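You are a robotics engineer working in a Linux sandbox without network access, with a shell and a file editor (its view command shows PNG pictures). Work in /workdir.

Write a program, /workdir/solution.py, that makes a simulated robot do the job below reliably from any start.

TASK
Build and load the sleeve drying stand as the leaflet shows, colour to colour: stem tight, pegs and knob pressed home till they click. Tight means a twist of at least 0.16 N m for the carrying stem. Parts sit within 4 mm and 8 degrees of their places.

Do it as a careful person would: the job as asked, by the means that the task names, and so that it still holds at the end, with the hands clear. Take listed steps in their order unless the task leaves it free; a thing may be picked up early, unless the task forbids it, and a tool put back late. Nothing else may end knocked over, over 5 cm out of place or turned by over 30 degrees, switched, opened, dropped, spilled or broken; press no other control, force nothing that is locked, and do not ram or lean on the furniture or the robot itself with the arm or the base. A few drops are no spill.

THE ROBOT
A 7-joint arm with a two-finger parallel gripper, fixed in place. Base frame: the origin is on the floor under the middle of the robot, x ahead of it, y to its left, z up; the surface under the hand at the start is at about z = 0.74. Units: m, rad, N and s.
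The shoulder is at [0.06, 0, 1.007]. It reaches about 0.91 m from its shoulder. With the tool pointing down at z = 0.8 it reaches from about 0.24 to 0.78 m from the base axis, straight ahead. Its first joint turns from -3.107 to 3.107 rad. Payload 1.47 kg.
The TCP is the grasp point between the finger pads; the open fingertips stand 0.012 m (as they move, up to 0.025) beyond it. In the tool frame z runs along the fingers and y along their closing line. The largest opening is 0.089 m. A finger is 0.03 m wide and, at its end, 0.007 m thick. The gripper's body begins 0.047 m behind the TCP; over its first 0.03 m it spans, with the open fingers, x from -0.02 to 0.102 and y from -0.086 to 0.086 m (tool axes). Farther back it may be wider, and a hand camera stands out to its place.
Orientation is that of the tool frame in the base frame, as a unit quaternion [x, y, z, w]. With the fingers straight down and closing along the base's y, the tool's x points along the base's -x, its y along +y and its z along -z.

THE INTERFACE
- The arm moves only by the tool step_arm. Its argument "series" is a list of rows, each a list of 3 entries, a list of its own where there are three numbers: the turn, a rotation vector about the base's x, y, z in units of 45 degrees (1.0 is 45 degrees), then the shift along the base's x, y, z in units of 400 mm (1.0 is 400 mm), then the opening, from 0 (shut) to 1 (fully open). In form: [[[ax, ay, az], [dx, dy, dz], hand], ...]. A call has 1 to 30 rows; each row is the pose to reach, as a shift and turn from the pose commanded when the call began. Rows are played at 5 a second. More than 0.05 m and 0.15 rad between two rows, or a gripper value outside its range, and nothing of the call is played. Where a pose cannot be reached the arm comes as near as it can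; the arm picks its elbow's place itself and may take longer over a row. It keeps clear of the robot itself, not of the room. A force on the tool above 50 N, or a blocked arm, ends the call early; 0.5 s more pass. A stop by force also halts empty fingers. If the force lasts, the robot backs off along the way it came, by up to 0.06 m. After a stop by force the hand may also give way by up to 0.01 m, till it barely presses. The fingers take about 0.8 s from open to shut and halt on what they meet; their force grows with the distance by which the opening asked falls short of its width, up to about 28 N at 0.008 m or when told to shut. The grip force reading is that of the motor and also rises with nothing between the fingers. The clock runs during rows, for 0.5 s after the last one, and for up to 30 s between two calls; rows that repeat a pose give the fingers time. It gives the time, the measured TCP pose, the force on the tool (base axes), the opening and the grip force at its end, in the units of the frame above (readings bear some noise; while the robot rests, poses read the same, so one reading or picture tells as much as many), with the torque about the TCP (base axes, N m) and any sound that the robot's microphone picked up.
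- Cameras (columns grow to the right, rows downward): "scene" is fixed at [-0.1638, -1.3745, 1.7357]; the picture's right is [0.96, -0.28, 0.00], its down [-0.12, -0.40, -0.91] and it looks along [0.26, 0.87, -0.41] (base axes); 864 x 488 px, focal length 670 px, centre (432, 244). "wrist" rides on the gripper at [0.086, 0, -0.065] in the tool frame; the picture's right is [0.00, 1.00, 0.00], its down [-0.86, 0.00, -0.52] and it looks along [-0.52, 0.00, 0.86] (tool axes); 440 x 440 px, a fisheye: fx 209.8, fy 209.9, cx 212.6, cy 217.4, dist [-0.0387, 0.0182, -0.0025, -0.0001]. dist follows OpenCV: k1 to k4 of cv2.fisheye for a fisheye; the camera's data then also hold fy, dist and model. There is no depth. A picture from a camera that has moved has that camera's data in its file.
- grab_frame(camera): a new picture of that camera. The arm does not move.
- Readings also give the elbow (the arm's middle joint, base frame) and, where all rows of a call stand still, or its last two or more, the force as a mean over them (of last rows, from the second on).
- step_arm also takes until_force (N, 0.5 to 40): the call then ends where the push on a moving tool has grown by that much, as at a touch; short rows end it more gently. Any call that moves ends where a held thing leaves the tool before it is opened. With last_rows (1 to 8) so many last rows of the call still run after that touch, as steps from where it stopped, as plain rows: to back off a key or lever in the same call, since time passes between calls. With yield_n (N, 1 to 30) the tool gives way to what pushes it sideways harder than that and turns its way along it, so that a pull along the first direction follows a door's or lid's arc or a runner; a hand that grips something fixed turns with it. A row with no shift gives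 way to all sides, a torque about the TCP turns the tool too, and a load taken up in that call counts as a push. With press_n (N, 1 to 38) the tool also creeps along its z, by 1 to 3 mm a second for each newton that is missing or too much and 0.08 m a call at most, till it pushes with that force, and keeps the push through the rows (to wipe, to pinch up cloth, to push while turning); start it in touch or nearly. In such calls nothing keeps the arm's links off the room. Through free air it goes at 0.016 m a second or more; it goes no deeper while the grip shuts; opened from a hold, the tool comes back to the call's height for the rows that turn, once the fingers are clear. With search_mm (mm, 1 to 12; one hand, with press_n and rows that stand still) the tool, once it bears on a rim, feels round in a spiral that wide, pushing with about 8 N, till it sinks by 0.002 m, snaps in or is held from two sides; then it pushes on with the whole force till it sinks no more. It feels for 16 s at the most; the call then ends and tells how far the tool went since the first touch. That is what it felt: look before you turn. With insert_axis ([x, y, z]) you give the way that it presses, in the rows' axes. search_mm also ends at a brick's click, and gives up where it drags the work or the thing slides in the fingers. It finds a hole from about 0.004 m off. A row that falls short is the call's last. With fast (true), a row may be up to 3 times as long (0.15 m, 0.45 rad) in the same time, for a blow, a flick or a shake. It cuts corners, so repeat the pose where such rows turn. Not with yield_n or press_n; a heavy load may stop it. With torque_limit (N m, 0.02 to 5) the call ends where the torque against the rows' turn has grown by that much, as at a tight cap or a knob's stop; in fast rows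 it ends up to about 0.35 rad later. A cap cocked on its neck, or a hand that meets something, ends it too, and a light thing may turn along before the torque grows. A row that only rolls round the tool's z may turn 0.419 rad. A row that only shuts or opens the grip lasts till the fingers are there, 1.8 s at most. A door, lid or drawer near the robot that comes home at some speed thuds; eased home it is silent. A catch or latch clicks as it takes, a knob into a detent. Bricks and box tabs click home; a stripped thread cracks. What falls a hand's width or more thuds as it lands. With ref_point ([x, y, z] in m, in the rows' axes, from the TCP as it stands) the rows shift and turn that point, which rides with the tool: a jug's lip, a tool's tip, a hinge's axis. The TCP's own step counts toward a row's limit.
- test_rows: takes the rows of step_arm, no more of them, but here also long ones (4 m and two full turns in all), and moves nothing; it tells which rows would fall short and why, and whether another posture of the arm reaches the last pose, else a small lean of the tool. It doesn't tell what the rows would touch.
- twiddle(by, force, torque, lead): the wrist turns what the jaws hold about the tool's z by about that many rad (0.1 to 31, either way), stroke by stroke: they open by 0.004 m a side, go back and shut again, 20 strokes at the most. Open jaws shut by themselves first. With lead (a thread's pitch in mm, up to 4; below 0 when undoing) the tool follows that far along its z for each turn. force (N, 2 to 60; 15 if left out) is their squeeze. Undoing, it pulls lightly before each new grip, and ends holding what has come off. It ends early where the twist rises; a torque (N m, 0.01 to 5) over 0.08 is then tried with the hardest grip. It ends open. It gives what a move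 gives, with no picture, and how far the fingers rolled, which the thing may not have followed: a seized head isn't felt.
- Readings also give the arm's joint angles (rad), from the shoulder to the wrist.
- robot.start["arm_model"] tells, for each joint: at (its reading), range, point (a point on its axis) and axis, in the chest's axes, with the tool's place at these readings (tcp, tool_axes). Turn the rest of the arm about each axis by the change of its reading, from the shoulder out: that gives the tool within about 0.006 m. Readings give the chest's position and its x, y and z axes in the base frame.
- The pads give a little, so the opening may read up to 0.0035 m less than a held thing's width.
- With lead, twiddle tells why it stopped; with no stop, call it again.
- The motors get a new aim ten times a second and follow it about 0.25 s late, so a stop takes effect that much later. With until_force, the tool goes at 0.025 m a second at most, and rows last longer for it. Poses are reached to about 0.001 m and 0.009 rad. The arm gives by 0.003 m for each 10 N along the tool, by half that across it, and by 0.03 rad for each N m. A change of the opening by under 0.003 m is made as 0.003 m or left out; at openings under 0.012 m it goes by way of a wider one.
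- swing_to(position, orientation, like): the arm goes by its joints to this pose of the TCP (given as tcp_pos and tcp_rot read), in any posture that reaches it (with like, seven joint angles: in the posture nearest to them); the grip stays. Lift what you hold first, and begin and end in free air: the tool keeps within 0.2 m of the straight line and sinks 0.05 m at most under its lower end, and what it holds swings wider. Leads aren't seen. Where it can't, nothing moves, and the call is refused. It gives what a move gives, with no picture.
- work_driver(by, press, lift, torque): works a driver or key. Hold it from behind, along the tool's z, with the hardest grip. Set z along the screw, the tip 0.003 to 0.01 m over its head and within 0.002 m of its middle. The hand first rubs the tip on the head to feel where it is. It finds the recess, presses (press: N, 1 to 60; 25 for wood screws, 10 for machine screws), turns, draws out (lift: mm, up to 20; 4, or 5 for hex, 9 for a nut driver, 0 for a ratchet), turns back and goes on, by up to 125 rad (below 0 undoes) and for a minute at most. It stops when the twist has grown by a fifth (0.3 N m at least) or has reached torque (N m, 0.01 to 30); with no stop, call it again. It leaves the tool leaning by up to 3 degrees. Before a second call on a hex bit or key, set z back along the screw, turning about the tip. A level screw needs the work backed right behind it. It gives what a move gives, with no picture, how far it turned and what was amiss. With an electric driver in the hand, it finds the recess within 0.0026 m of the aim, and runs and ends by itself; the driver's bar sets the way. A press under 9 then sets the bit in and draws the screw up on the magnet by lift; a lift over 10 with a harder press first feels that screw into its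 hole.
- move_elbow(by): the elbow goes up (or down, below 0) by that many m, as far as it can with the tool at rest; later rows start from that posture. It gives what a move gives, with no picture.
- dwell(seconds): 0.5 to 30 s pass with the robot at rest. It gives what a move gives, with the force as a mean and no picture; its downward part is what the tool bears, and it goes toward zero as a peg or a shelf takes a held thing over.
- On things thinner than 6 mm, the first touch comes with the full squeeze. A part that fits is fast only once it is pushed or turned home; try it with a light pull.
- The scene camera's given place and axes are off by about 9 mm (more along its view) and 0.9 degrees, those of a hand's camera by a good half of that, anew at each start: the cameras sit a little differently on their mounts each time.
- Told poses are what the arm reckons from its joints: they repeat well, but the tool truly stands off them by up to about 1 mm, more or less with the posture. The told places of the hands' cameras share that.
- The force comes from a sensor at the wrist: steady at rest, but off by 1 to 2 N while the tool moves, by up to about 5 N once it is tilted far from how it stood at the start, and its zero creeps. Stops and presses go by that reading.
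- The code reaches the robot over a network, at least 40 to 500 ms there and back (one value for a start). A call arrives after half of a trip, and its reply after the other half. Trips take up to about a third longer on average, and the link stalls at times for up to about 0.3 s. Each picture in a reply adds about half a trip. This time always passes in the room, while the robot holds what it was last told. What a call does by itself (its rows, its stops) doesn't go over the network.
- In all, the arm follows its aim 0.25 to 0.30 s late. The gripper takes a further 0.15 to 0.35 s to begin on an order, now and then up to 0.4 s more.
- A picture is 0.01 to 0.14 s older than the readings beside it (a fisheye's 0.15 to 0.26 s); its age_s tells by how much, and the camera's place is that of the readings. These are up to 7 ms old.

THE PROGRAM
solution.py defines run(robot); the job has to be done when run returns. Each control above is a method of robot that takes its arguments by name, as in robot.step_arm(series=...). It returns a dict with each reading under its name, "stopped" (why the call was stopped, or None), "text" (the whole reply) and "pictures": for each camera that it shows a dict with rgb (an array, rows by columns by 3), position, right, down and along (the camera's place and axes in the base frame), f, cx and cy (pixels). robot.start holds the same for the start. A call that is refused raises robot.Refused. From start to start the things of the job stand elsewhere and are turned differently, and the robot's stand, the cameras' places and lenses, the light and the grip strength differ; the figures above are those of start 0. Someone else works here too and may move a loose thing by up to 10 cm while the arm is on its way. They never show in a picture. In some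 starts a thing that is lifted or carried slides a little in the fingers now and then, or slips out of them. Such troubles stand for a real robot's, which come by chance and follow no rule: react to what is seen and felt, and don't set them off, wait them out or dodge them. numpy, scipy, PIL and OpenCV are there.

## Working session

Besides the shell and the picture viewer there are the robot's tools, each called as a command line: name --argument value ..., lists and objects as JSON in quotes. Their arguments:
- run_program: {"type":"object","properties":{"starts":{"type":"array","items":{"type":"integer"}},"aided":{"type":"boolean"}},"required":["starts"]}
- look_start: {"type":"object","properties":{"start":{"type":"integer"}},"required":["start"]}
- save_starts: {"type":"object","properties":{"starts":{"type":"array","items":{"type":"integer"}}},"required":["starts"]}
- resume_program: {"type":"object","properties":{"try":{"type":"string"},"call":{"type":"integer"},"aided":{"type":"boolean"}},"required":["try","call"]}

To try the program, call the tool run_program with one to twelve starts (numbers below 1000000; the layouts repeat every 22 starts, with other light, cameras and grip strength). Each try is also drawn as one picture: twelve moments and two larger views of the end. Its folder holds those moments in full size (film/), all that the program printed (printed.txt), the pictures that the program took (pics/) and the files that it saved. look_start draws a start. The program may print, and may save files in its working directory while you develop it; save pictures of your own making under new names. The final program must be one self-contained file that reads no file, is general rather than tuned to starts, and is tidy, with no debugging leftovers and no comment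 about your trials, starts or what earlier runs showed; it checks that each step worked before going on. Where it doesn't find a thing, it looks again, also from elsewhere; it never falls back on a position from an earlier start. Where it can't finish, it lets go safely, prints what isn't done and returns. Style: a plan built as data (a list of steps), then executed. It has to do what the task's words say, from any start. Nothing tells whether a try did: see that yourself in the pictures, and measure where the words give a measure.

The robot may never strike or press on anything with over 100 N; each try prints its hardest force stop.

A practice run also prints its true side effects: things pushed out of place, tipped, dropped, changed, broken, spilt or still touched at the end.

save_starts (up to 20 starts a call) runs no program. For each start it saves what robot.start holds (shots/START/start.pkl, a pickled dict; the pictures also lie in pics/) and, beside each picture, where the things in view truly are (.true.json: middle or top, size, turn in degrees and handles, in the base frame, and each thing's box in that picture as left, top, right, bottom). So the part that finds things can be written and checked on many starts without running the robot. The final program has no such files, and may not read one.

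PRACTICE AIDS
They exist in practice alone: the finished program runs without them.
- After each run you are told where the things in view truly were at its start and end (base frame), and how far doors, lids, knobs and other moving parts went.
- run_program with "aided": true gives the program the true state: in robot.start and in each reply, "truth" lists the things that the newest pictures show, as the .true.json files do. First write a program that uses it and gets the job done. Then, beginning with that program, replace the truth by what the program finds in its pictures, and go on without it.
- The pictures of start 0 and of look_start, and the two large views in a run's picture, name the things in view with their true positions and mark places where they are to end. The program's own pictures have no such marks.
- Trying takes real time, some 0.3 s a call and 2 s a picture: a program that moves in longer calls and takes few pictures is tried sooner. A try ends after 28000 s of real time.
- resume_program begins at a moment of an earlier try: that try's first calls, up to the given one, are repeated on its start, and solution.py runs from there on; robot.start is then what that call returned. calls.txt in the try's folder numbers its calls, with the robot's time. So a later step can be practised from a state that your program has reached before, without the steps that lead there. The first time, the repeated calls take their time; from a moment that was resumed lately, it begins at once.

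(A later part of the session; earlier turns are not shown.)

```bash
cd /workdir && sed -n 1,246p src/e_world.py; sed -n 319,355p src/e_world.py
```

```text
# ------------------------------------------------------------------------------- the things on the table

@dataclass(eq=False)
class Kind:
    """A kind of part. Measures are in mm; seat, rest and entry are heights of its base over the foot's."""
    name: str
    shape: Shape
    width: float        # across the grip
    zone: tuple         # the stretch of its axis where it is gripped
    seat: float         # when it is home
    rest: float         # when it is put on, before it is screwed or pressed
    entry: float        # where it begins to engage
    slide: float = 0    # how far above its rest it may be let go
    either_end: bool = False


KINDS = {kind.name: kind for kind in (
    Kind("plate", PLATE, 28, (4, 20), seat=22, rest=22, entry=54),
    Kind("stem", STEM, 27, (75, 99), seat=42, rest=47, entry=54),
    Kind("knob", KNOB, 36, (16, 25.6), seat=142, rest=143, entry=152),
    Kind("peg", PEG, 12, (0, 115), seat=8, rest=9, entry=26, either_end=True),
    Kind("collar", COLLAR, 38, (0, 10), seat=26.5, rest=26.5, entry=123, slide=50, either_end=True),
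    Kind("sleeve", SLEEVE, 40, (3, 97), seat=36.5, rest=36.5, entry=123, slide=35, either_end=True),
)}
MARK_COLOURS = ("yellow", "green", "pink", "blue")


@dataclass(eq=False)
class Part:
    kind: Kind
    colour: str
    frame: np.ndarray = None    # None while it is not known where it is
    last_seen: np.ndarray = None
    sure: float = 0
    studied: bool = False       # measured from close by
    mounted: bool = False
    fast: bool = False          # clicked home or screwed tight
    turned: float = 0           # how far it has been screwed on

    @property
    def name(self):
        return f"{self.colour} {self.kind.name}" if self.colour in MARK_COLOURS else self.kind.name

    @property
    def shape(self):
        return self.kind.shape

    @property
    def middle(self):
        return apply(self.frame, self.shape.middle[None])[0]

    def lose(self):
        self.last_seen, self.frame, self.studied = self.middle, None, False


def uprightness(kind, frame):
    """The cosine of a part's tilt."""
    return min(abs(axis_of(frame)[2]) if kind.either_end else axis_of(frame)[2], 1)


def in_fingers(part, view, expected, height_known):
    """The held part's frame as this view shows it.

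    One view cannot tell a slide down from a slide sideways well. Unless a touch has told the
    part's height, it is taken to have slid mainly along the fingers.
    """
    axes, shape = view.tool @ pose(0.012 * Z), part.shape
    sway = 1 + 4 * np.sin(lean_of(axes)) + 3 * height_known
    leeway = np.array([1, 0.5, 4, 0.3, sway, 0])
    if height_known:
        across = unit(axes[:3, 1] * [1, 1, 0])
        axes[:3, :3], leeway = np.c_[np.cross(across, Z), across, Z], np.array([3, 0.5, 0.8, 0.3, sway, 0])
    if shape is PLATE:
        return fit([view], shape, expected, leeway + [0, 0, 0, 0, 0, 3], (), (8, 5, 3, 2, 1.5, 1.5), axes)[0]
    slides = grid(steps(-3, 3, 0.6), [0], steps(-3, 3, 0.4), [0], steps(-6, 6, 0.7), [0]).reshape(-1, 6)
    frames = axes @ pose((slides * leeway)[:, :3] * MM, (slides * leeway)[:, 3:] * DEG) @ inv(axes) @ expected
    rough = frames[(outline_score([view], shape, part.colour, frames) - 0.04 * norm(slides, axis=1)).argmax()]
    near, far = (fit([view], shape, frame, leeway, (), (5, 3, 2, 1.5, 1.5), axes) for frame in (expected, rough))
    frame, ends = (far if far[1] > near[1] + 0.08 else near)[0], np.outer([0, 2], shape.middle)
    if norm(view.project(apply(frame, ends)) - view.project(apply(expected, ends)), axis=1).max() > 2.2:
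        return frame
    return fit([view], shape, expected, (0.6, 0.5, 0, 0.3, 0.3 * sway, 0), (), (2, 1.5, 1.5), axes)[0]


def find_leaflet(views, board):
    """A solid round the leaning leaflet: its plane is the one on which the views agree about the print."""
    random = np.random.default_rng(0)
    views = nearest(views, apply(board, np.array([[0.26, 0, 0.06]]))[0], 7)
    prints = []
    for view in views:
        light = (view.rgb * view.lens.balance).min(2)
        paper = cv2.morphologyEx(light, cv2.MORPH_CLOSE, np.ones((45, 45)))
        prints.append(cv2.GaussianBlur(np.clip(1 - light / (paper + 1), 0, 0.6) * (paper > 140), (0, 0), 1))

    def planes(guesses):
        x, y, yaw, lean = guesses.T
        return board @ pose(np.c_[x, y, 0 * x - 0.009], np.outer(yaw, Z)) @ spin(Y, lean)

    def discord(guesses):
        sheets = apply(planes(guesses), grid([0], steps(-0.2, 0.2, 0.01), steps(0.01, 0.2, 0.01)).reshape(-1, 3))
        pixels = [view.project(sheets) for view in views]
        seen = np.array([read(view.free, at) for view, at in zip(views, pixels)])
        ink = np.array([read(image, at) for image, at in zip(prints, pixels)])
        seen /= seen.sum(0) + 0.5
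        mean = (seen * ink).sum(0)
        return (2 * (seen * np.abs(ink - mean)).sum(0) - mean).mean(1)

    guesses = np.array([[0.24, 0, 0, 30 * DEG]])
    for turn in range(10):
        count = 150 if turn else 800
        changes = random.normal(size=(count, 4)) * [0.05, 0.08, 0.1, 0.05] * 0.7 ** turn
        guesses = np.vstack([guesses, guesses[random.integers(len(guesses), size=count)] + changes])
        guesses = guesses.clip([0.15, -0.13, -0.3, 22 * DEG], [0.38, 0.13, 0.3, 40 * DEG])
        guesses = guesses[np.argsort(np.concatenate([discord(some) for some in batches(guesses, 80)]))[:8]]
    plane, across = planes(guesses)[0], np.arange(-0.34, 0.341, 0.005)
    colours, _ = colours_at(views, apply(plane, grid([0], across, steps(0.01, 0.2, 0.005))[0]))
    sides = np.sqrt(np.median(norm(colours[2:] - colours[:-2], axis=2).clip(0, 60), axis=1))
    plane = plane @ pose(Y * across[(sides[:-84] + sides[84:]).argmax() + 43])
    return box((0, 90), (-215, 215), (0, 310)).at(plane)


class World:
    """Where everything is believed to be."""

    def __init__(self):
        self.board = self.foot = self.leaflet = None
        self.fixtures, self.clutter = [], []
        self.sockets = {}
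        self.parts = [Part(KINDS[kind], colour) for kind, colours in (
            ("plate", ["dark"]), ("sleeve", MARK_COLOURS), ("collar", MARK_COLOURS), ("knob", ["red"]),
            ("peg", ["pale"] * 4), ("stem", ["steel"])) for colour in colours]

    def solids(self, *without):
        things = [part.shape.at(part.frame) for part in self.parts if part.frame is not None and part not in without]
        return sum(things, self.fixtures + ([] if self.foot is None else FOOT.at(self.foot)))

    def floors_under(self, part):
        """The table, the board and any slab beneath the part; and all other solids."""
        solids = self.solids(part)
        floor = [k < 2 or (not solid.round and solid is not self.leaflet and solid.hides(part.middle, part.middle - Z, 0))
                 for k, solid in enumerate(solids)]
        return list(compress(solids, floor)), list(compress(solids, np.logical_not(floor)))

    def airspace(self):
        """What a swing keeps clear of: all that is known, and the height of an upright part anywhere."""
        return self.solids() + [box((150, 1300), (-900, 900), (0, TABLE_Z / MM + (115 if self.fixtures else 160)))]

    def learn_fixtures(self, views, board):
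        self.board = fit(views, BOARD, board, (15, 15, 0, 0, 0, 3), reaches=(12, 8, 4, 2, 1.5))[0]
        table = box((-600, 800), (-900, 900), (-100, -9))
        self.leaflet = find_leaflet(views, self.board)
        self.fixtures = [table.at(self.board)] + BOARD.at(self.board) + [self.leaflet]
        self.clutter = [box((175, 600), (-600, 600), (-9, 62)).at(self.board)]

    def note_holders(self):
        """Pegs that stand, stand in holders."""
        self.fixtures += [drum(12, 0, 20).at(self.standing(part.middle)) for part in self.parts
                          if part.shape is PEG and part.frame is not None and abs(axis_of(part.frame)[2]) > 0.99]

    def bench(self, spacing, height):
        """A level grid over the board and the table round it."""
        x, y, z = place_of(self.board)
        return grid(steps(x - 0.23, x + 0.33, spacing), steps(y - 0.55, y + 0.55, spacing), [z + height])[:, :, 0]

    def find_foot(self, views):
        points = self.bench(0.004, 0.008)
        colours, seen = colours_at(views, points)
        on_board = self.fixtures[1].distance(points) < 0.01
        top, _ = find_rectangle(points, (0.5 - likeness(colours, "wood")) * seen * on_board, (0.144, 0.2), 0.02)
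        mounted, fits = [part for part in self.parts if part.mounted], []
        for rough in [nudged(top, -0.008 * Z)] + ([] if self.foot is None else [self.foot]):
            cover = [solid for part in mounted for solid in part.shape.at(rough @ inv(self.foot) @ part.frame)]
            fits.append(fit(nearest(views, place_of(rough), 8) or views, FOOT, rough, (5, 5, 0.5, 0, 0, 3),
                            cover, (6, 4, 3, 2, 1.5, 1.5)))
        foot, agreement, _ = max(fits, key=lambda found: found[1])
        note("  find_foot", [round(float(f[1]), 2) for f in fits], place_of(foot) / MM, turn_between(np.eye(4), foot)[2] / DEG, [t["centre"] for t in TRUTH if "foot" in t["name"]])  # DEV
        if agreement < 0.35:
            raise Trouble("the stand's foot was not found")
        for part in mounted:
            part.frame = foot @ inv(self.foot) @ part.frame
        self.foot = foot

    def read_marks(self, views):
        """Which socket belongs to which colour, by the marks on the foot's rim."""
        spots = np.array([[(np.sign(x) * 70.5, y + along, 16) for along in range(-12, 13, 3)] for x, y in SOCKETS])
        colours, _ = colours_at(nearest(views, place_of(self.foot), 6), apply(self.foot, spots * MM))
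        match = np.array([likeness(colours, colour).mean(1) for colour in MARK_COLOURS])
        order = max(permutations(range(4)), key=lambda order: match[range(4), order].sum())
        if np.sort(match[range(4), order])[1] < 0.3:
            raise Trouble("the colour marks on the foot could not be read")
        self.sockets = {colour: SOCKETS[k] for colour, k in zip(MARK_COLOURS, order)}

    def blockers(self, part, middle):
        """What may hide the part from the camera."""
        return [solid for solid in self.solids(part)[2:] if solid.distance(middle) < 0.15 and solid.half[2] > 1.6 * MM]

    def judge(self, part, views, frame, leeway, reaches=(3, 2, 1.5, 1.5)):
        """Fits the part from a rough pose; returns the frame, and from 0 to 1 how sure that is."""
        middle = apply(frame, part.shape.middle[None])[0]
        views, blockers = nearest(views, middle, 6), self.blockers(part, middle)
        if not views:
            return frame, 0
        frame, agreement, _ = fit(views, part.shape, frame, leeway, blockers, reaches)
        outline = outline_score(views, part.shape, part.colour, frame[None], blockers, 2.5 * MM)[0]
        if DEBUG: print('      agreement %.2f outline %.2f'%(agreement,outline))  # DEV
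        share = {PLATE: 1, STEM: 1 / 2}.get(part.shape, 1 / 3)
        return frame, share * agreement + (1 - share) * outline

    def beyond_board(self, point):
        return norm(np.maximum(np.abs(apply(inv(self.board), point[None])[0]) - BOARD.solids[0].half, 0)[:2])

    def over_foot(self, point):
        return (np.abs(apply(inv(self.foot), point[None])[0, :2]) < FOOT.solids[0].half[:2]).all()

    def standing(self, middle):
        """A part's frame if it stood upright at that place, on the board or the table."""
        return pose(np.r_[middle[:2], place_of(self.board)[2] - (0.009 if self.beyond_board(middle) else 0)])

    def poses_near(self, part, views, rough):
        """Fitted poses with their merits: left free, and standing if that is nearly as good."""
        middle = apply(rough, part.shape.middle[None])[0]
        seeing = nearest(views, middle, 6)
        yield self.judge(part, views, rough, (3, 3, 3, 3, 3, 3), (6, 4, 3, 2, 1.5, 1.5))
        if part.shape is PLATE and self.over_foot(middle):
            frame = self.plate_on_stud(seeing or views, self.foot)
            yield frame, self.judge(part, views, frame, (1, 1, 2, 1, 1, 1))[1] + 0.03
        starts = [rough] + [end_for_end(part.shape, rough)] * (part.shape is STEM)
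        for start in starts if seeing else []:
            frame, score = climb(seeing, part.shape, part.colour, start, self.blockers(part, middle))
            if score > 0.25:
                frame, sure = self.judge(part, views, frame, (3, 3, 3, 8, 8, 8), (4, 3, 2, 1.5, 1.5))
                yield frame, sure
                centre = apply(frame, part.shape.middle[None])[0]
                if part.shape is not PLATE:
                    stood, tilt = self.standing(centre), 0
                    if self.over_foot(centre):
                        stood, tilt = pose(np.r_[centre[:2], place_of(self.foot)[2] + part.kind.rest * MM]), 3
                    frame, sure = self.judge(part, views, stood, (3, 3, 0.6, tilt, tilt, 0))
                    yield frame, sure + 0.03

    def plate_sightings(self, views):
        for height in (0.004, 0.026, 0.05):
            points = self.bench(0.004, height)
            colours, seen = colours_at(views, points)
            yield find_rectangle(points, (likeness(colours, "dark") - 0.5) * seen, (0.112, 0.168), 0.015)[0]

    def seat_in_view(self, view, seat, trust):
        """The correction that takes a seat to where this view shows it; None if the foot seems to have moved."""
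        cover = [solid for part in self.parts if part.frame is not None for solid in part.shape.at(part.frame)]
        near = fit([view], FOOT, self.foot, (1, 1, 0, 0, 0, 0.3), cover, (3, 2, 1.5, 1.5))
        far = fit([view], FOOT, self.foot, (4, 4, 0, 0, 0, 2), cover, (8, 5, 3, 2, 1.5, 1.5))
        foot, agreement, count = far if far[1] > near[1] + 0.05 and near[2] > 40 else near
        moved = norm(apply(foot, FOOT.edges[:, :3]) - apply(self.foot, FOOT.edges[:, :3]), axis=1).max()
        note("  moved %.1f %.2f %.2f" % (moved / MM, near[1], far[1]))  # DEV
        if count > 40 and (agreement < 0.25 or moved > 2.5 * MM) and not trust:
            return None
        correction, shift = foot @ inv(self.foot), np.zeros(3)
        note("  foot", "%.2f %d" % (agreement, count), (place_of(correction @ seat) - place_of(seat)) / MM)  # DEV
        for part in self.parts:
            if part.mounted and part.shape in (PEG, STEM) and norm((place_of(part.frame) - place_of(seat))[:2]) < 0.01:
                expected, top = correction @ part.frame, 2 * part.shape.middle[None]
                frame, agreement, count = fit([view], part.shape, expected, (0, 0, 0, 0.5, 0.5, 0),
                                              self.blockers(part, part.middle), (3, 2, 1.5, 1.5), pose(place_of(expected)))
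                note("  post", "%.2f %d" % (agreement, count), (apply(frame, top) - apply(expected, top))[0] / MM)  # DEV
                if agreement > 0.4 and count > 15:
                    shift = (apply(frame, top) - apply(expected, top))[0]
        return pose(shift) @ correction

    def plate_on_stud(self, views, foot):
        """The plate's frame if it sits on the stud, round which it may have turned."""
        plate = self.parts[0]
        frames = foot @ pose(plate.kind.seat * MM * Z) @ spin(Z, steps(-90, 90, 1) * DEG)
        blockers = self.blockers(plate, place_of(foot))
        scores = outline_score(views, PLATE, plate.colour, frames, blockers, 2 * MM)
        rough = frames[(scores + 0.08 * (np.arange(181) == 90)).argmax()]
        return fit(views, PLATE, rough, (0.7, 0.7, 0, 0, 0, 2), blockers)[0]

    def free_spot(self, part):
        """A place on the board with room round it, well within the arm's reach."""
        spots = apply(self.board, grid(steps(-0.12, 0.12, 0.02), steps(-0.33, 0.33, 0.02), [0]).reshape(-1, 3))
        room = np.min([solid.distance(spots + 0.01 * Z) for solid in self.solids(part)[2:]], 0)
        merit = np.minimum(room, 0.11) - 0.25 * np.abs(norm(spots[:, :2], axis=1) - 0.48)
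        return spots[merit.argmax()]
```

```bash
cd /workdir && cat src/f_plan.py
```

```text
# ------------------------------------------------------------------------------- planning

STAND_OFF = 0.055       # from a grip back to where the camera checks it
HOVER = 0.025           # between a held part and its entry while the camera checks both
MARGINS = (6 * MM, 3.5 * MM)    # between each open finger and the part
BEARINGS = spin(Z, np.arange(24) * 15 * DEG)


def lean_cost(lean):
    return (lean / (25 * DEG)) ** 1.2


def grips(kind):
    """Tool poses in the part's frame, in rows from deep to shallow, and the length that the pads hold."""
    low, high = kind.zone
    heights, sides = (steps(low + 14, high - 14, 18), [0]) if high - low > 30 else ([(low + high) / 2], [0, -8, 8])
    depths = [14, 12, 10, 8, 6, 5, 4, 3.5, 3, 2.5, 2, 1, 0, -2, -4, -6, -8]
    lean, height, side, depth = np.split(grid(np.arange(-12, 12) * 15 * DEG, heights, sides, depths), 4, -1)
    shift = (side * X + depth * Z) * MM - fingertip(kind.width * MM) * Z
    tools = pose(height * Z * MM, lean * Y) @ POINTING_DOWN @ pose(shift)
    line = apply(inv(tools), np.outer(np.arange(low + 0.25, high, 0.5), Z) * MM)
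    behind_tip = fingertip(kind.width * MM) - line[..., 2]
    on_pad = (np.abs(line[..., 0]) < 14.5 * MM) & (behind_tip > 0.5 * MM) & (behind_tip < 36 * MM)
    return tools.reshape(-1, len(depths), 4, 4), on_pad.sum(-1).reshape(-1, len(depths)) * 0.5


def equivalents(kind, frame):
    """The poses in which a part sits as well as in this one."""
    frames = frame @ (BEARINGS[::12] if kind.shape is PLATE else BEARINGS)
    if kind.either_end:
        return np.vstack([frames, end_for_end(kind.shape, frames)])
    return frames


@dataclass
class Goal:
    """Where a part is to be let go: its frames there, from how high it comes down, how far it may slide."""
    frames: np.ndarray
    approach: float
    slide: float = 0


class Planner:
    """Chooses grips and ways that the arm can reach and that keep clear of the world."""

    def __init__(self, arm, world):
        self.arm, self.world, self.kinematics = arm, world, arm.kinematics

    def gaps(self, tools, width, solids, load=()):
        points, keep = hand_skin(round(width, 3))
        points = np.vstack([points, np.reshape(load, (-1, 3))])
        keep, flat = np.pad(keep, (0, len(points) - len(keep))), tools.reshape(-1, 4, 4)
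        gaps = [(clearance(solids, apply(chunk, points)) - keep).min(-1) for chunk in batches(flat, 24)]
        return np.concatenate(gaps).reshape(tools.shape[:-2])

    def rate(self, tools, width, solids, ways, floors=2):
        """The cost of working at each tool pose, with the straight ways to and from it; inf if ruled out.

        The first so many solids are floors, which the fingertips may come close to.
        """
        costs = np.full(len(tools), np.inf)
        joints, able = self.kinematics.solve(tools)
        for way in ways:
            further, reached = self.kinematics.solve(pose(way) @ tools, joints)
            able &= reached & (np.abs(further - joints).max(1) < 0.7)
        ground, things = solids[:floors], solids[floors:]
        points, keep = hand_skin(round(width, 3))
        able &= self.gaps(tools, width, ground) > 0.7 * MM
        able &= clearance(self.world.clutter, apply(tools, points[keep > 3 * MM])).min(1) > 0
        able &= self.kinematics.arm_clearance(solids, joints) > 0
        if able.any():
            passed = [pose(share * way) @ tools for way in ways for share in (0.3, 0.65, 1)]
            gap = np.min([self.gaps(poses[able], width, things) for poses in [tools] + passed], 0)
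            joints = joints[able]
            strain = (np.maximum(np.abs(joints[:, 6]) - 2.2, 0) + 2 * np.maximum(0.9 - joints[:, 3], 0)
                      + 0.05 * np.abs(joints - self.arm.joints).max(1))
            costs[able] = np.where(gap > 1.5 * MM, 4 * np.maximum(1 - gap / 0.014, 0) ** 2 + strain, np.inf)
        return costs

    def placing(self, part, grip, goal):
        """The best (cost, part frame, height over it to let go at) for a part held in this grip."""
        frames = goal.frames[lean_of(goal.frames @ grip) < 95 * DEG]
        best, solids = (np.inf, None, 0), self.world.solids(part)
        for gap in steps(0, goal.slide, 0.012):
            if len(frames) and gap / 0.04 < best[0]:
                tools = pose(gap * Z) @ frames @ grip
                costs = self.rate(tools, (part.kind.width + 8) * MM, solids, [(goal.approach - gap) * Z])
                costs += lean_cost(lean_of(tools)) + gap / 0.04
                if costs.min() < best[0]:
                    best = (costs.min(), frames[costs.argmin()], gap)
        return best

    def picking(self, part, goal, margin):
        """The best (cost, grip) from which the part can be brought to the goal, fingers open by the margin."""
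        kind, (floors, things) = part.kind, self.world.floors_under(part)
        width = kind.width * MM + 2 * margin
        options, held = grips(kind)
        options = BEARINGS[:, None, None] @ options
        tips = np.vstack([tip.skin(0.016) for w in (kind.width * MM, width) for tip in fingers(w)[:2]])
        tips = tips[tips[:, 2] > fingertip(width) - 1 * MM]
        held = np.minimum(held, 26) * (self.gaps(options[0], width, kind.shape.solids) > 0.5 * MM)
        bearing, row = np.nonzero(lean_of(part.frame @ options[:, :, 0]) < 68 * DEG)
        options, held = options[bearing, row], held[row]
        held = held * np.vstack([clearance(floors, apply(part.frame @ chunk, tips)).min(-1) > 1.2 * MM
                                 for chunk in batches(options, 100)])
        options, held = options[np.arange(len(held)), held.argmax(1)], held.max(1)
        options, held = options[held >= 4], held[held >= 4]
        wanted = min(kind.zone[1] - kind.zone[0], 26)
        place_lean = lean_cost(np.arccos((-axis_of(options) @ goal.frames[:, 2, :3].T).max(1).clip(-1, 1)))
        off_middle = np.abs(apply(inv(options), np.mean(kind.zone) * MM * Z[None])[:, 0, 0]) * (wanted < 26)
        own = lean_cost(lean_of(part.frame @ options)) + 3 * (1 - held / wanted) ** 2 + off_middle / 0.02
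        order = np.argsort(own + place_lean)
        best, placed = (np.inf, None), {}
        for chunk in batches(order, 48):
            if not len(chunk) or (own + place_lean)[chunk[0]] > best[0]:
                break
            tools = part.frame @ options[chunk]
            ways = [-STAND_OFF * axis_of(tools), 0.04 * Z]
            costs = own[chunk] + self.rate(tools, width, floors + things, ways, len(floors))
            for k in np.argsort(costs):
                if costs[k] + place_lean[chunk[k]] < best[0]:
                    grip = options[chunk[k]]
                    key = chunk[k] if kind.shape is PLATE else tuple(grip[2].round(4))
                    if key not in placed:
                        placed[key] = self.placing(part, grip, goal)[0]
                    best = min(best, (costs[k] + placed[key], grip), key=lambda pair: pair[0])
        return best

    def resting_goals(self, part):
        """Where a part may be set down: standing, or else lying."""
        spot, shape = self.world.free_spot(part), part.shape
        if shape is not PEG:
            yield Goal(equivalents(part.kind, pose(spot)), HOVER)
        if shape not in (PLATE, COLLAR):
            lying = pose(spot + shape.radius * Z) @ BEARINGS[::6] @ spin(Y, 90 * DEG) @ pose(-shape.middle)
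            yield Goal(np.vstack(lying[:, None] @ BEARINGS), HOVER)

    def can_pick(self, part, goal, changes):
        """Whether there would be a grip if these parts were at other frames, or gone."""
        frames = {other: other.frame for other in changes}
        for other, frame in changes.items():
            other.frame = frame
        cost = self.picking(part, goal, MARGINS[-1])[0]
        for other, frame in frames.items():
            other.frame = frame
        return np.isfinite(cost)

    def fingertips_on(self, part):
        """Tool poses with a corner of the shut fingertips on top of the part; in a collar it hooks the hole."""
        rolls = spin(Z, np.add.outer([0, 90, 180, 270], [12, 45, 78]).ravel() * DEG)
        tools = BEARINGS[:, None, None] @ spin(Y, steps(25, 65, 10) * DEG)[:, None] @ POINTING_DOWN @ rolls
        tools = tools.reshape(-1, 4, 4)
        corners = apply(tools, np.vstack([tip.skin(1) for tip in fingers(0)[:2]]))
        skin = apply(part.frame, part.shape.skin(0.003))
        crest = skin[skin[:, 2] > skin[:, 2].max() - 1 * MM].mean(0)
        if part.shape is COLLAR and uprightness(part.kind, part.frame) > 0.8:
            crest = part.middle + part.shape.middle
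        return pose(crest - corners[np.arange(len(tools)), corners[..., 2].argmin(1)]) @ tools

    def dragging(self, part, goal):
        """A (tool pose, level shift) that draws a hemmed-in part towards the open; None if there is none."""
        floors, things = self.world.floors_under(part)
        tools = self.fingertips_on(part)
        tools = tools[self.gaps(tools, 0, things) > 1.5 * MM]
        shifts = np.vstack([length * BEARINGS[:, :3, 0] for length in (0.012, 0.024, 0.04)])
        skin = apply(part.frame, part.shape.skin(0.008))
        gaps = np.array([clearance(things, skin + share * shifts[:, None]).min(1) for share in steps(0, 1, 0.2)])
        free = gaps.min(0) > np.minimum(gaps[0], 0) - 1 * MM
        outward = norm((part.middle + shifts - place_of(self.world.foot))[:, :2], axis=1)
        drags = []
        for shift in shifts[free][np.argsort(-(gaps[-1] + outward)[free])]:
            if len(tools) and len(drags) < 6:
                costs = self.rate(tools, 0, floors + things, [0.13 * Z, shift, shift + 0.13 * Z], len(floors))
                if np.isfinite(costs.min()):
                    drags.append((tools[(costs + np.abs(lean_of(tools) - 45 * DEG)).argmin()], shift))
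        useful = (drag for drag in drags if self.can_pick(part, goal, {part: nudged(part.frame, drag[1])}))
        return next(chain(useful, drags), None)

    def from_above(self, point, width, *without):
        """The best upright tool pose with the middle of the fingertips at this point."""
        tools = pose(point + fingertip(width) * Z) @ BEARINGS @ POINTING_DOWN
        costs = self.rate(tools, width + 0.008, self.world.solids(*without), [0.04 * Z])
        if np.isinf(costs.min()):
            raise Trouble("the hand cannot get there from above")
        return tools[costs.argmin()]

    def viewpoint(self, target, bearing, slant, distance, load):
        """A reachable pose in free air, near the one asked for, from which to see the target."""
        turn, back, pull = grid(np.array([0, 25, -25]) * DEG, [0, 0.04, 0.08, 0.14], steps(0, 0.24, 0.03)).reshape(-1, 3).T
        tools = viewpoints(target, bearing + turn, slant + 0 * turn, distance + back)
        tools = pose(pull[:, None] * self.inward(tools)) @ tools
        able = self.kinematics.solve(tools)[1] & (self.gaps(tools, self.arm.width, self.world.airspace(), load) > 0.025)
        costs = np.where(able, 0.2 * np.abs(turn) + back + pull, np.inf)
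        return tools[costs.argmin()] if able.any() else None

    def inward(self, tools):
        return unit((self.kinematics.shoulder - place_of(tools)) * [1, 1, 0])

    def way_up(self, tool, joints, load, extra):
        """Poses that lead from this one straight up into free air, and the joint angles there."""
        tools = pose(np.outer(np.arange(0, 0.4, 0.01), Z)) @ tool
        free = self.gaps(tools, self.arm.width, self.world.airspace(), load) > 0.02
        tools = tools[:free.argmax() + extra + 1]
        solved, reached = self.kinematics.solve(tools, np.tile(joints, (len(tools), 1)))
        if reached[-1]:
            return [tools[-1]], solved[-1]
        drawn = pose(np.outer(np.outer(steps(0.02, 0.2, 0.02), [1, -1]), self.inward(tool))) @ tools[-1]
        solved, able = self.kinematics.solve(drawn, np.tile(joints, (len(drawn), 1)))
        able &= self.gaps(drawn, self.arm.width, self.world.airspace(), load) > 0.012
        if not able.any():
            raise Trouble("the arm cannot rise far enough there")
        return [tools[max(reached.argmin() - 1, 0)], drawn[able.argmax()]], solved[able.argmax()]

    def route(self, goal, load):
        """Straight moves up, the joint angles of a swing through free air, and straight moves down."""
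        joints, reached = self.kinematics.solve(goal[None])
        if not reached[0]:
            raise Trouble("the place is out of reach")
        solids = self.world.airspace()
        for extra in (0, 2, 5, 9, 14):
            up, first = self.way_up(self.arm.tool, self.arm.joints, load, extra)
            down, last = self.way_up(goal, joints[0], load, extra)
            between = np.linspace(first, last, 30)
            if (self.gaps(self.kinematics.forward(between)[0], self.arm.width, solids, load).min() > 0.012
                    and self.kinematics.arm_clearance(solids, between).min() > 0):
                return up, last, down[::-1] + [goal]
        raise Trouble("no free way was found")
```

```bash
cd /workdir && sed -n 1,330p src/g_job.py
```

```text
# ------------------------------------------------------------------------------- the job

@dataclass(frozen=True)
class Step:
    kind: str
    socket: str = None      # the colour of the foot's mark where the part goes; None for the middle
    fastening: str = None

    def __str__(self):
        return self.kind + (f" at the {self.socket} mark" if self.socket else "")


# The leaflet's stages in their order. Within a stage the order is free.
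PLAN = [
    [Step("plate")],
    [Step("stem", fastening="screw")],
    [Step("knob", fastening="press")],
    [Step("peg", colour, "press") for colour in MARK_COLOURS],
    [Step("collar", colour) for colour in MARK_COLOURS],
    [Step("sleeve", colour) for colour in MARK_COLOURS],
]

# Views of the whole bench: the place looked at, from the board's middle; bearing and slant in degrees.
SURVEY = [(0.06, 0.1, 150, 45), (0.06, 0.32, 130, 35), (-0.04, 0.32, 60, 20), (-0.04, 0.1, 70, 40),
          (0.06, -0.1, 30, 10), (-0.04, -0.3, 60, 35), (0.06, -0.36, 130, 20), (0.06, -0.32, 220, 35),
          (-0.04, -0.36, 300, 20), (0.12, -0.08, 220, 35), (-0.04, 0.0, 320, 15), (-0.04, 0.32, 280, 35),
          (0.06, 0.32, 175, 15)]
# Tries at putting a part on: the aim's offset along the tool's x, and the width of the search, in mm.
TRIES = [(0, 2), (0, 4), (-1.5, 5), (1.5, 6), (-3, 0), (3, 0)]
STEM_TORQUE = 0.25


class Worker:
    """Moves about, looks, and handles loose parts."""

    def __init__(self, robot):
        self.arm, self.world, self.lens = Arm(robot), World(), Lens()
        self.planner = Planner(self.arm, self.world)
        self.held = self.in_hand = None     # the part in the fingers, and its frame in the tool's
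        self.first_views = []

    # ---- moving

    @property
    def load(self):
        return () if self.held is None else apply(self.in_hand, self.held.shape.skin(0.009))

    @property
    def held_frame(self):
        return self.arm.tool @ self.in_hand

    def check_hold(self):
        part = self.held
        if part and (self.arm.width < 0.6 * min(part.kind.width, 20) * MM
                     or "left the tool" in str(self.arm.reading["stopped"])):
            self.held, part.frame = None, self.held_frame
            part.lose()
            self.arm.stand(5)
            raise Trouble(f"the {part.name} left the fingers")

    def unhindered(self, stopped):
        self.check_hold()
        if stopped:
            raise Trouble(f"a move was stopped: {stopped}")

    def move(self, goal, tolerance=0.2 * MM):
        for _ in range(2):
            aim = self.arm.aim
            if max(norm(place_of(goal) - place_of(aim)), 0.05 * norm(turn_between(aim, goal))) > tolerance:
                self.unhindered(self.arm.move(goal))

    def feel(self, shift, force, stride=0.004, **options):
        touched = self.arm.feel(shift, force, stride, **options)
        self.check_hold()
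        return touched

    def swing(self, goal, joints, halvings=2):
        try:
            self.unhindered(self.arm.swing(goal, joints))
        except Refusal:
            if not halvings:
                raise
            halfway = (self.arm.joints + joints) / 2
            self.swing(self.arm.kinematics.forward(halfway[None])[0][0], halfway, halvings - 1)
            self.swing(goal, joints, halvings - 1)

    def travel(self, goal):
        tool = self.arm.tool
        if norm((place_of(goal) - place_of(tool))[:2]) < 0.008 and norm(turn_between(tool, goal)) < 6 * DEG:
            return self.move(goal)
        up, joints, down = self.planner.route(goal, self.load)
        for tool in up:
            self.move(tool, 6 * MM)
        self.swing(down[0], joints)
        for tool in down[1:]:
            self.move(tool, 1 * MM)

    # ---- looking

    def look(self):
        picture = self.arm.picture()
        self.check_hold()
        return self.view_of(picture)

    def view_of(self, picture, hide_load=True):
        load = self.held.shape.at(self.in_hand) if self.held and hide_load else []
        return View(picture, self.lens, self.arm.tool, self.arm.width, load)

    def look_from(self, stations, distance):
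        """Views from (target, bearing, slant) stations, as far as they can be reached."""
        views = []
        for target, bearing, slant in stations:
            tool = self.planner.viewpoint(target, bearing * DEG, slant * DEG, distance, self.load)
            if tool is not None:
                self.travel(tool)
                views.append(self.look())
        return views

    def survey(self, board):
        return self.look_from([(place_of(board) + [x, y, 0], bearing, slant) for x, y, bearing, slant in SURVEY], 0.32)

    def look_around(self, spot, distance, turn=0):
        return self.look_from([(spot, bearing + turn, 30) for bearing in (130, 40, -60, -130)], distance)

    def learn_the_bench(self):
        world = self.world
        views = [self.view_of(self.arm.robot.start["pictures"]["wrist"])]
        board, score = find_board(views)
        if score < 0.42:
            views += self.look_from([(np.array([0.5, y, TABLE_Z]), 180 - 200 * y, 20) for y in (0.3, -0.2)], 0.42)
            board, score = find_board(views)
        views = self.first_views = self.survey(board)
        board, score = find_board(views)
        if score < 0.4:
            raise Trouble("the work board was not found")
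        world.learn_fixtures(views, calibrate(views, board))
        world.find_foot(views)
        world.read_marks(views)
        for part in world.parts:
            world.search(part, views)
        world.note_holders()
        note("bench", place_of(world.foot) / MM, [(p.name, round(float(p.sure), 2)) for p in world.parts if p.sure < 0.65])  # DEV

    def measure_foot(self):
        """Finds the loose foot anew, and returns the views round it."""
        views = self.look_around(place_of(self.world.foot) + 0.03 * Z, 0.25)
        self.world.find_foot(views)
        return views

    def look_for_news(self):
        """Takes the first survey again; returns views that heed only what has changed since."""
        views, news = [], []
        for earlier in self.first_views:
            if self.planner.gaps(earlier.tool, FULL_OPENING, self.world.airspace()) > 0.02:
                self.travel(earlier.tool)
                views.append(self.look())
                news.append(views[-1].news_since(earlier))
        self.world.notice_changes(views)
        return news

    def find(self, part):
        """Looks for a part where it was last seen, and then all over the bench."""
        world, spot = self.world, part.last_seen
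        self.arm.set_opening(FULL_OPENING)
        for turn in (0, 45):
            if spot is not None:
                views = self.look_around(np.r_[spot[:2], TABLE_Z + 0.06], 0.3, turn)
                world.notice_changes(views)
                least = 0.6 if part.colour in GREYS and not turn else 0.45
                if world.search(part, views, spot, 0.24, least) and self.study(part):
                    return
            if turn or spot is None:
                views = self.survey(nudged(world.board, (turn - 20) * MM * X))
                world.notice_changes(views)
            else:
                views = self.look_for_news()
            if world.search(part, views) and self.study(part):
                return
        part.last_seen = None
        raise Trouble(f"the {part.name} was not found")

    def study(self, part):
        """Measures a part from close by; tells whether it is really there."""
        spot = part.last_seen = part.middle
        return self.world.search(part, self.look_around(spot, 0.2, 20), spot, 0.08, least=0.5)

    def find_the_lost(self):
        for part in self.world.parts * 2:
            if part.frame is None and part.last_seen is not None:
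                self.find(part)

    def locate(self, part):
        """Makes sure of a part's pose, unless it was plainly seen standing."""
        if part.frame is not None and not part.studied:
            if part.sure < 0.6 or axis_of(part.frame)[2] < (0.999 if part.shape is PLATE else 0.99999):
                self.study(part)
        if part.frame is None:
            self.find(part)

    # ---- handling

    def try_pick(self, part, goal):
        """Picks the part up in a grip that suits the goal; tells whether there is such a grip."""
        for margin in MARGINS:
            cost, grip = self.planner.picking(part, goal, margin)
            if np.isfinite(cost):
                note("grip", part.name, "cost %.1f" % cost, "margin", margin, "leans", lean_of(part.frame @ grip) / DEG, lean_of(grip) / DEG)  # DEV
                self.pick(part, grip, margin)
                return True
        return False

    def pick(self, part, grip, margin):
        arm, world, before = self.arm, self.world, part.frame
        arm.set_opening(part.kind.width * MM + 2 * margin)
        self.travel(before @ grip @ pose(-STAND_OFF * Z))
        view, tilt = self.look(), 0.3 if axis_of(before)[2] > 0.99999 else 1
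        frame, sure = world.judge(part, [view], before, (1.5, 1.5, 0.3, tilt, tilt, 2), (5, 3, 2, 1.5, 1.5))
        note("pick", part.name, "sure %.2f" % sure, (place_of(frame) - place_of(before)) / MM)  # DEV
        if sure < 0.6 * part.sure or norm(place_of(frame) - place_of(before)) > 4 * MM:
            part.lose()
            raise Trouble(f"the {part.name} is not where it was")
        part.frame, tool = frame, frame @ grip
        if any(norm(other.last_seen - part.middle) < 0.2 for other in world.notice_changes([view], part)):
            raise Trouble(f"something near the {part.name} has moved")
        self.move(tool @ pose(-STAND_OFF * Z), 1 * MM)
        if self.feel(place_of(tool) - place_of(arm.aim), 4) and norm(place_of(tool) - place_of(arm.tool)) > 3 * MM:
            note("  met", (place_of(arm.tool) - place_of(tool)) / MM, arm.reading["stopped"][:40])  # DEV
            part.lose()
            self.move(tool @ pose(-STAND_OFF * Z))
            raise Trouble(f"the fingers met something on the way to the {part.name}")
        arm.set_opening(0)
        note("  held %.1f" % (arm.width / MM), (place_of(arm.tool) - place_of(tool)) / MM, arm.reading["contact_force"])  # DEV
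        if abs(arm.width / MM - part.kind.width + 1) > 4:
            part.lose()
            self.let_go()
            raise Trouble(f"the fingers did not close on the {part.name} as expected")
        self.held, self.in_hand = part, centred(part, inv(arm.tool) @ frame)
        part.frame = part.last_seen = None

    def let_go(self):
        """Opens the fingers a little and draws the hand up."""
        if self.held:
            self.held.frame, self.held = self.held_frame, None
        self.arm.set_opening(self.arm.width + 9 * MM)
        self.move(nudged(self.arm.aim, STAND_OFF * Z), 5 * MM)

    def set_down(self):
        """Sets the held part down on a free spot, in a pose of rest if the grip allows one."""
        part = self.held
        for goal in self.planner.resting_goals(part):
            cost, frame, _ = self.planner.placing(part, inv(self.in_hand), goal)
            if np.isfinite(cost):
                self.travel(nudged(frame, HOVER * Z) @ inv(self.in_hand))
                break
        else:
            self.travel(self.planner.from_above(self.world.free_spot(part) + 0.13 * Z, self.arm.width))
        self.lower_and_release()

    def lower_and_release(self):
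        part = self.held
        for _ in range(4):
            if self.feel(-0.1 * Z, 3):
                break
        self.let_go()
        part.lose()
        note("set down", part.name, part.last_seen / MM)  # DEV

    def move_aside(self, part):
        """Carries a part to a free spot; tells whether it could be taken hold of."""
        self.locate(part)
        if any(self.try_pick(part, goal) for goal in self.planner.resting_goals(part)):
            self.set_down()
            return True
        return False

    def make_room(self, part, goal):
        """Moves aside the nearest loose part, if loose parts are what is in the hand's way."""
        others = [other for other in self.world.parts if other is not part and other.frame is not None
                  and not other.mounted and norm((other.middle - part.middle)[:2]) < 0.13]
        others.sort(key=lambda other: norm(other.middle - part.middle))
        goals = [goal, *self.planner.resting_goals(part)]
        return (bool(others) and any(self.planner.can_pick(part, goal, dict.fromkeys(others)) for goal in goals)
                and any(map(self.move_aside, others)))

    def drag_out(self, part, goal):
        """Draws a hemmed-in part towards the open with the fingertips; tells whether there was a way to."""
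        drag = self.planner.dragging(part, goal)
        if drag:
            tool, shift = drag
            note("drag", part.name, shift / MM, lean_of(tool) / DEG)  # DEV
            self.arm.set_opening(0)
            self.travel(nudged(tool, 0.015 * Z))
            part.lose()
            if self.feel(-0.025 * Z, 3, 0.002):
                note("  on it", (place_of(self.arm.tool) - place_of(tool)) / MM, self.arm.reading["contact_force"])  # DEV
                self.feel(shift, 4, 0.003)
                note("  dragged", (place_of(self.arm.tool) - place_of(tool)) / MM, self.arm.reading["contact_force"])  # DEV
            self.move(nudged(self.arm.aim, 0.02 * Z), 2 * MM)
        return bool(drag)

    def fetch(self, part, goal):
        """Takes hold of the part for the goal, turning it over or freeing it first if need be."""
        for _ in range(4):
            if self.try_pick(part, goal):
                return
            if not (self.move_aside(part) or self.make_room(part, goal) or self.drag_out(part, goal)):
                break
            self.find_the_lost()
        part.lose()
        raise Trouble(f"no way was found to take hold of the {part.name}")


def centred(part, frame):
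    """A part's frame in the tool's, with its axis brought midway between the pads."""
    middle = apply(frame, part.shape.middle[None])[0]
    flat = unit(axis_of(frame) * [1, 0, 1])
    turn = unit(np.cross(axis_of(frame), flat)) * angle_between(axis_of(frame), flat)
    return pose(middle * [1, 0, 1], turn) @ pose(-middle) @ frame


class Job(Worker):
    """Puts the parts on the stand."""

    def __init__(self, robot):
        super().__init__(robot)
        self.placed = {}        # the part that sits at each step's seat

    def seat(self, step, height=None):
        height = KINDS[step.kind].seat if height is None else height
        return self.world.foot @ pose(np.r_[self.world.sockets.get(step.socket, (0, 0)), height] * MM)
```

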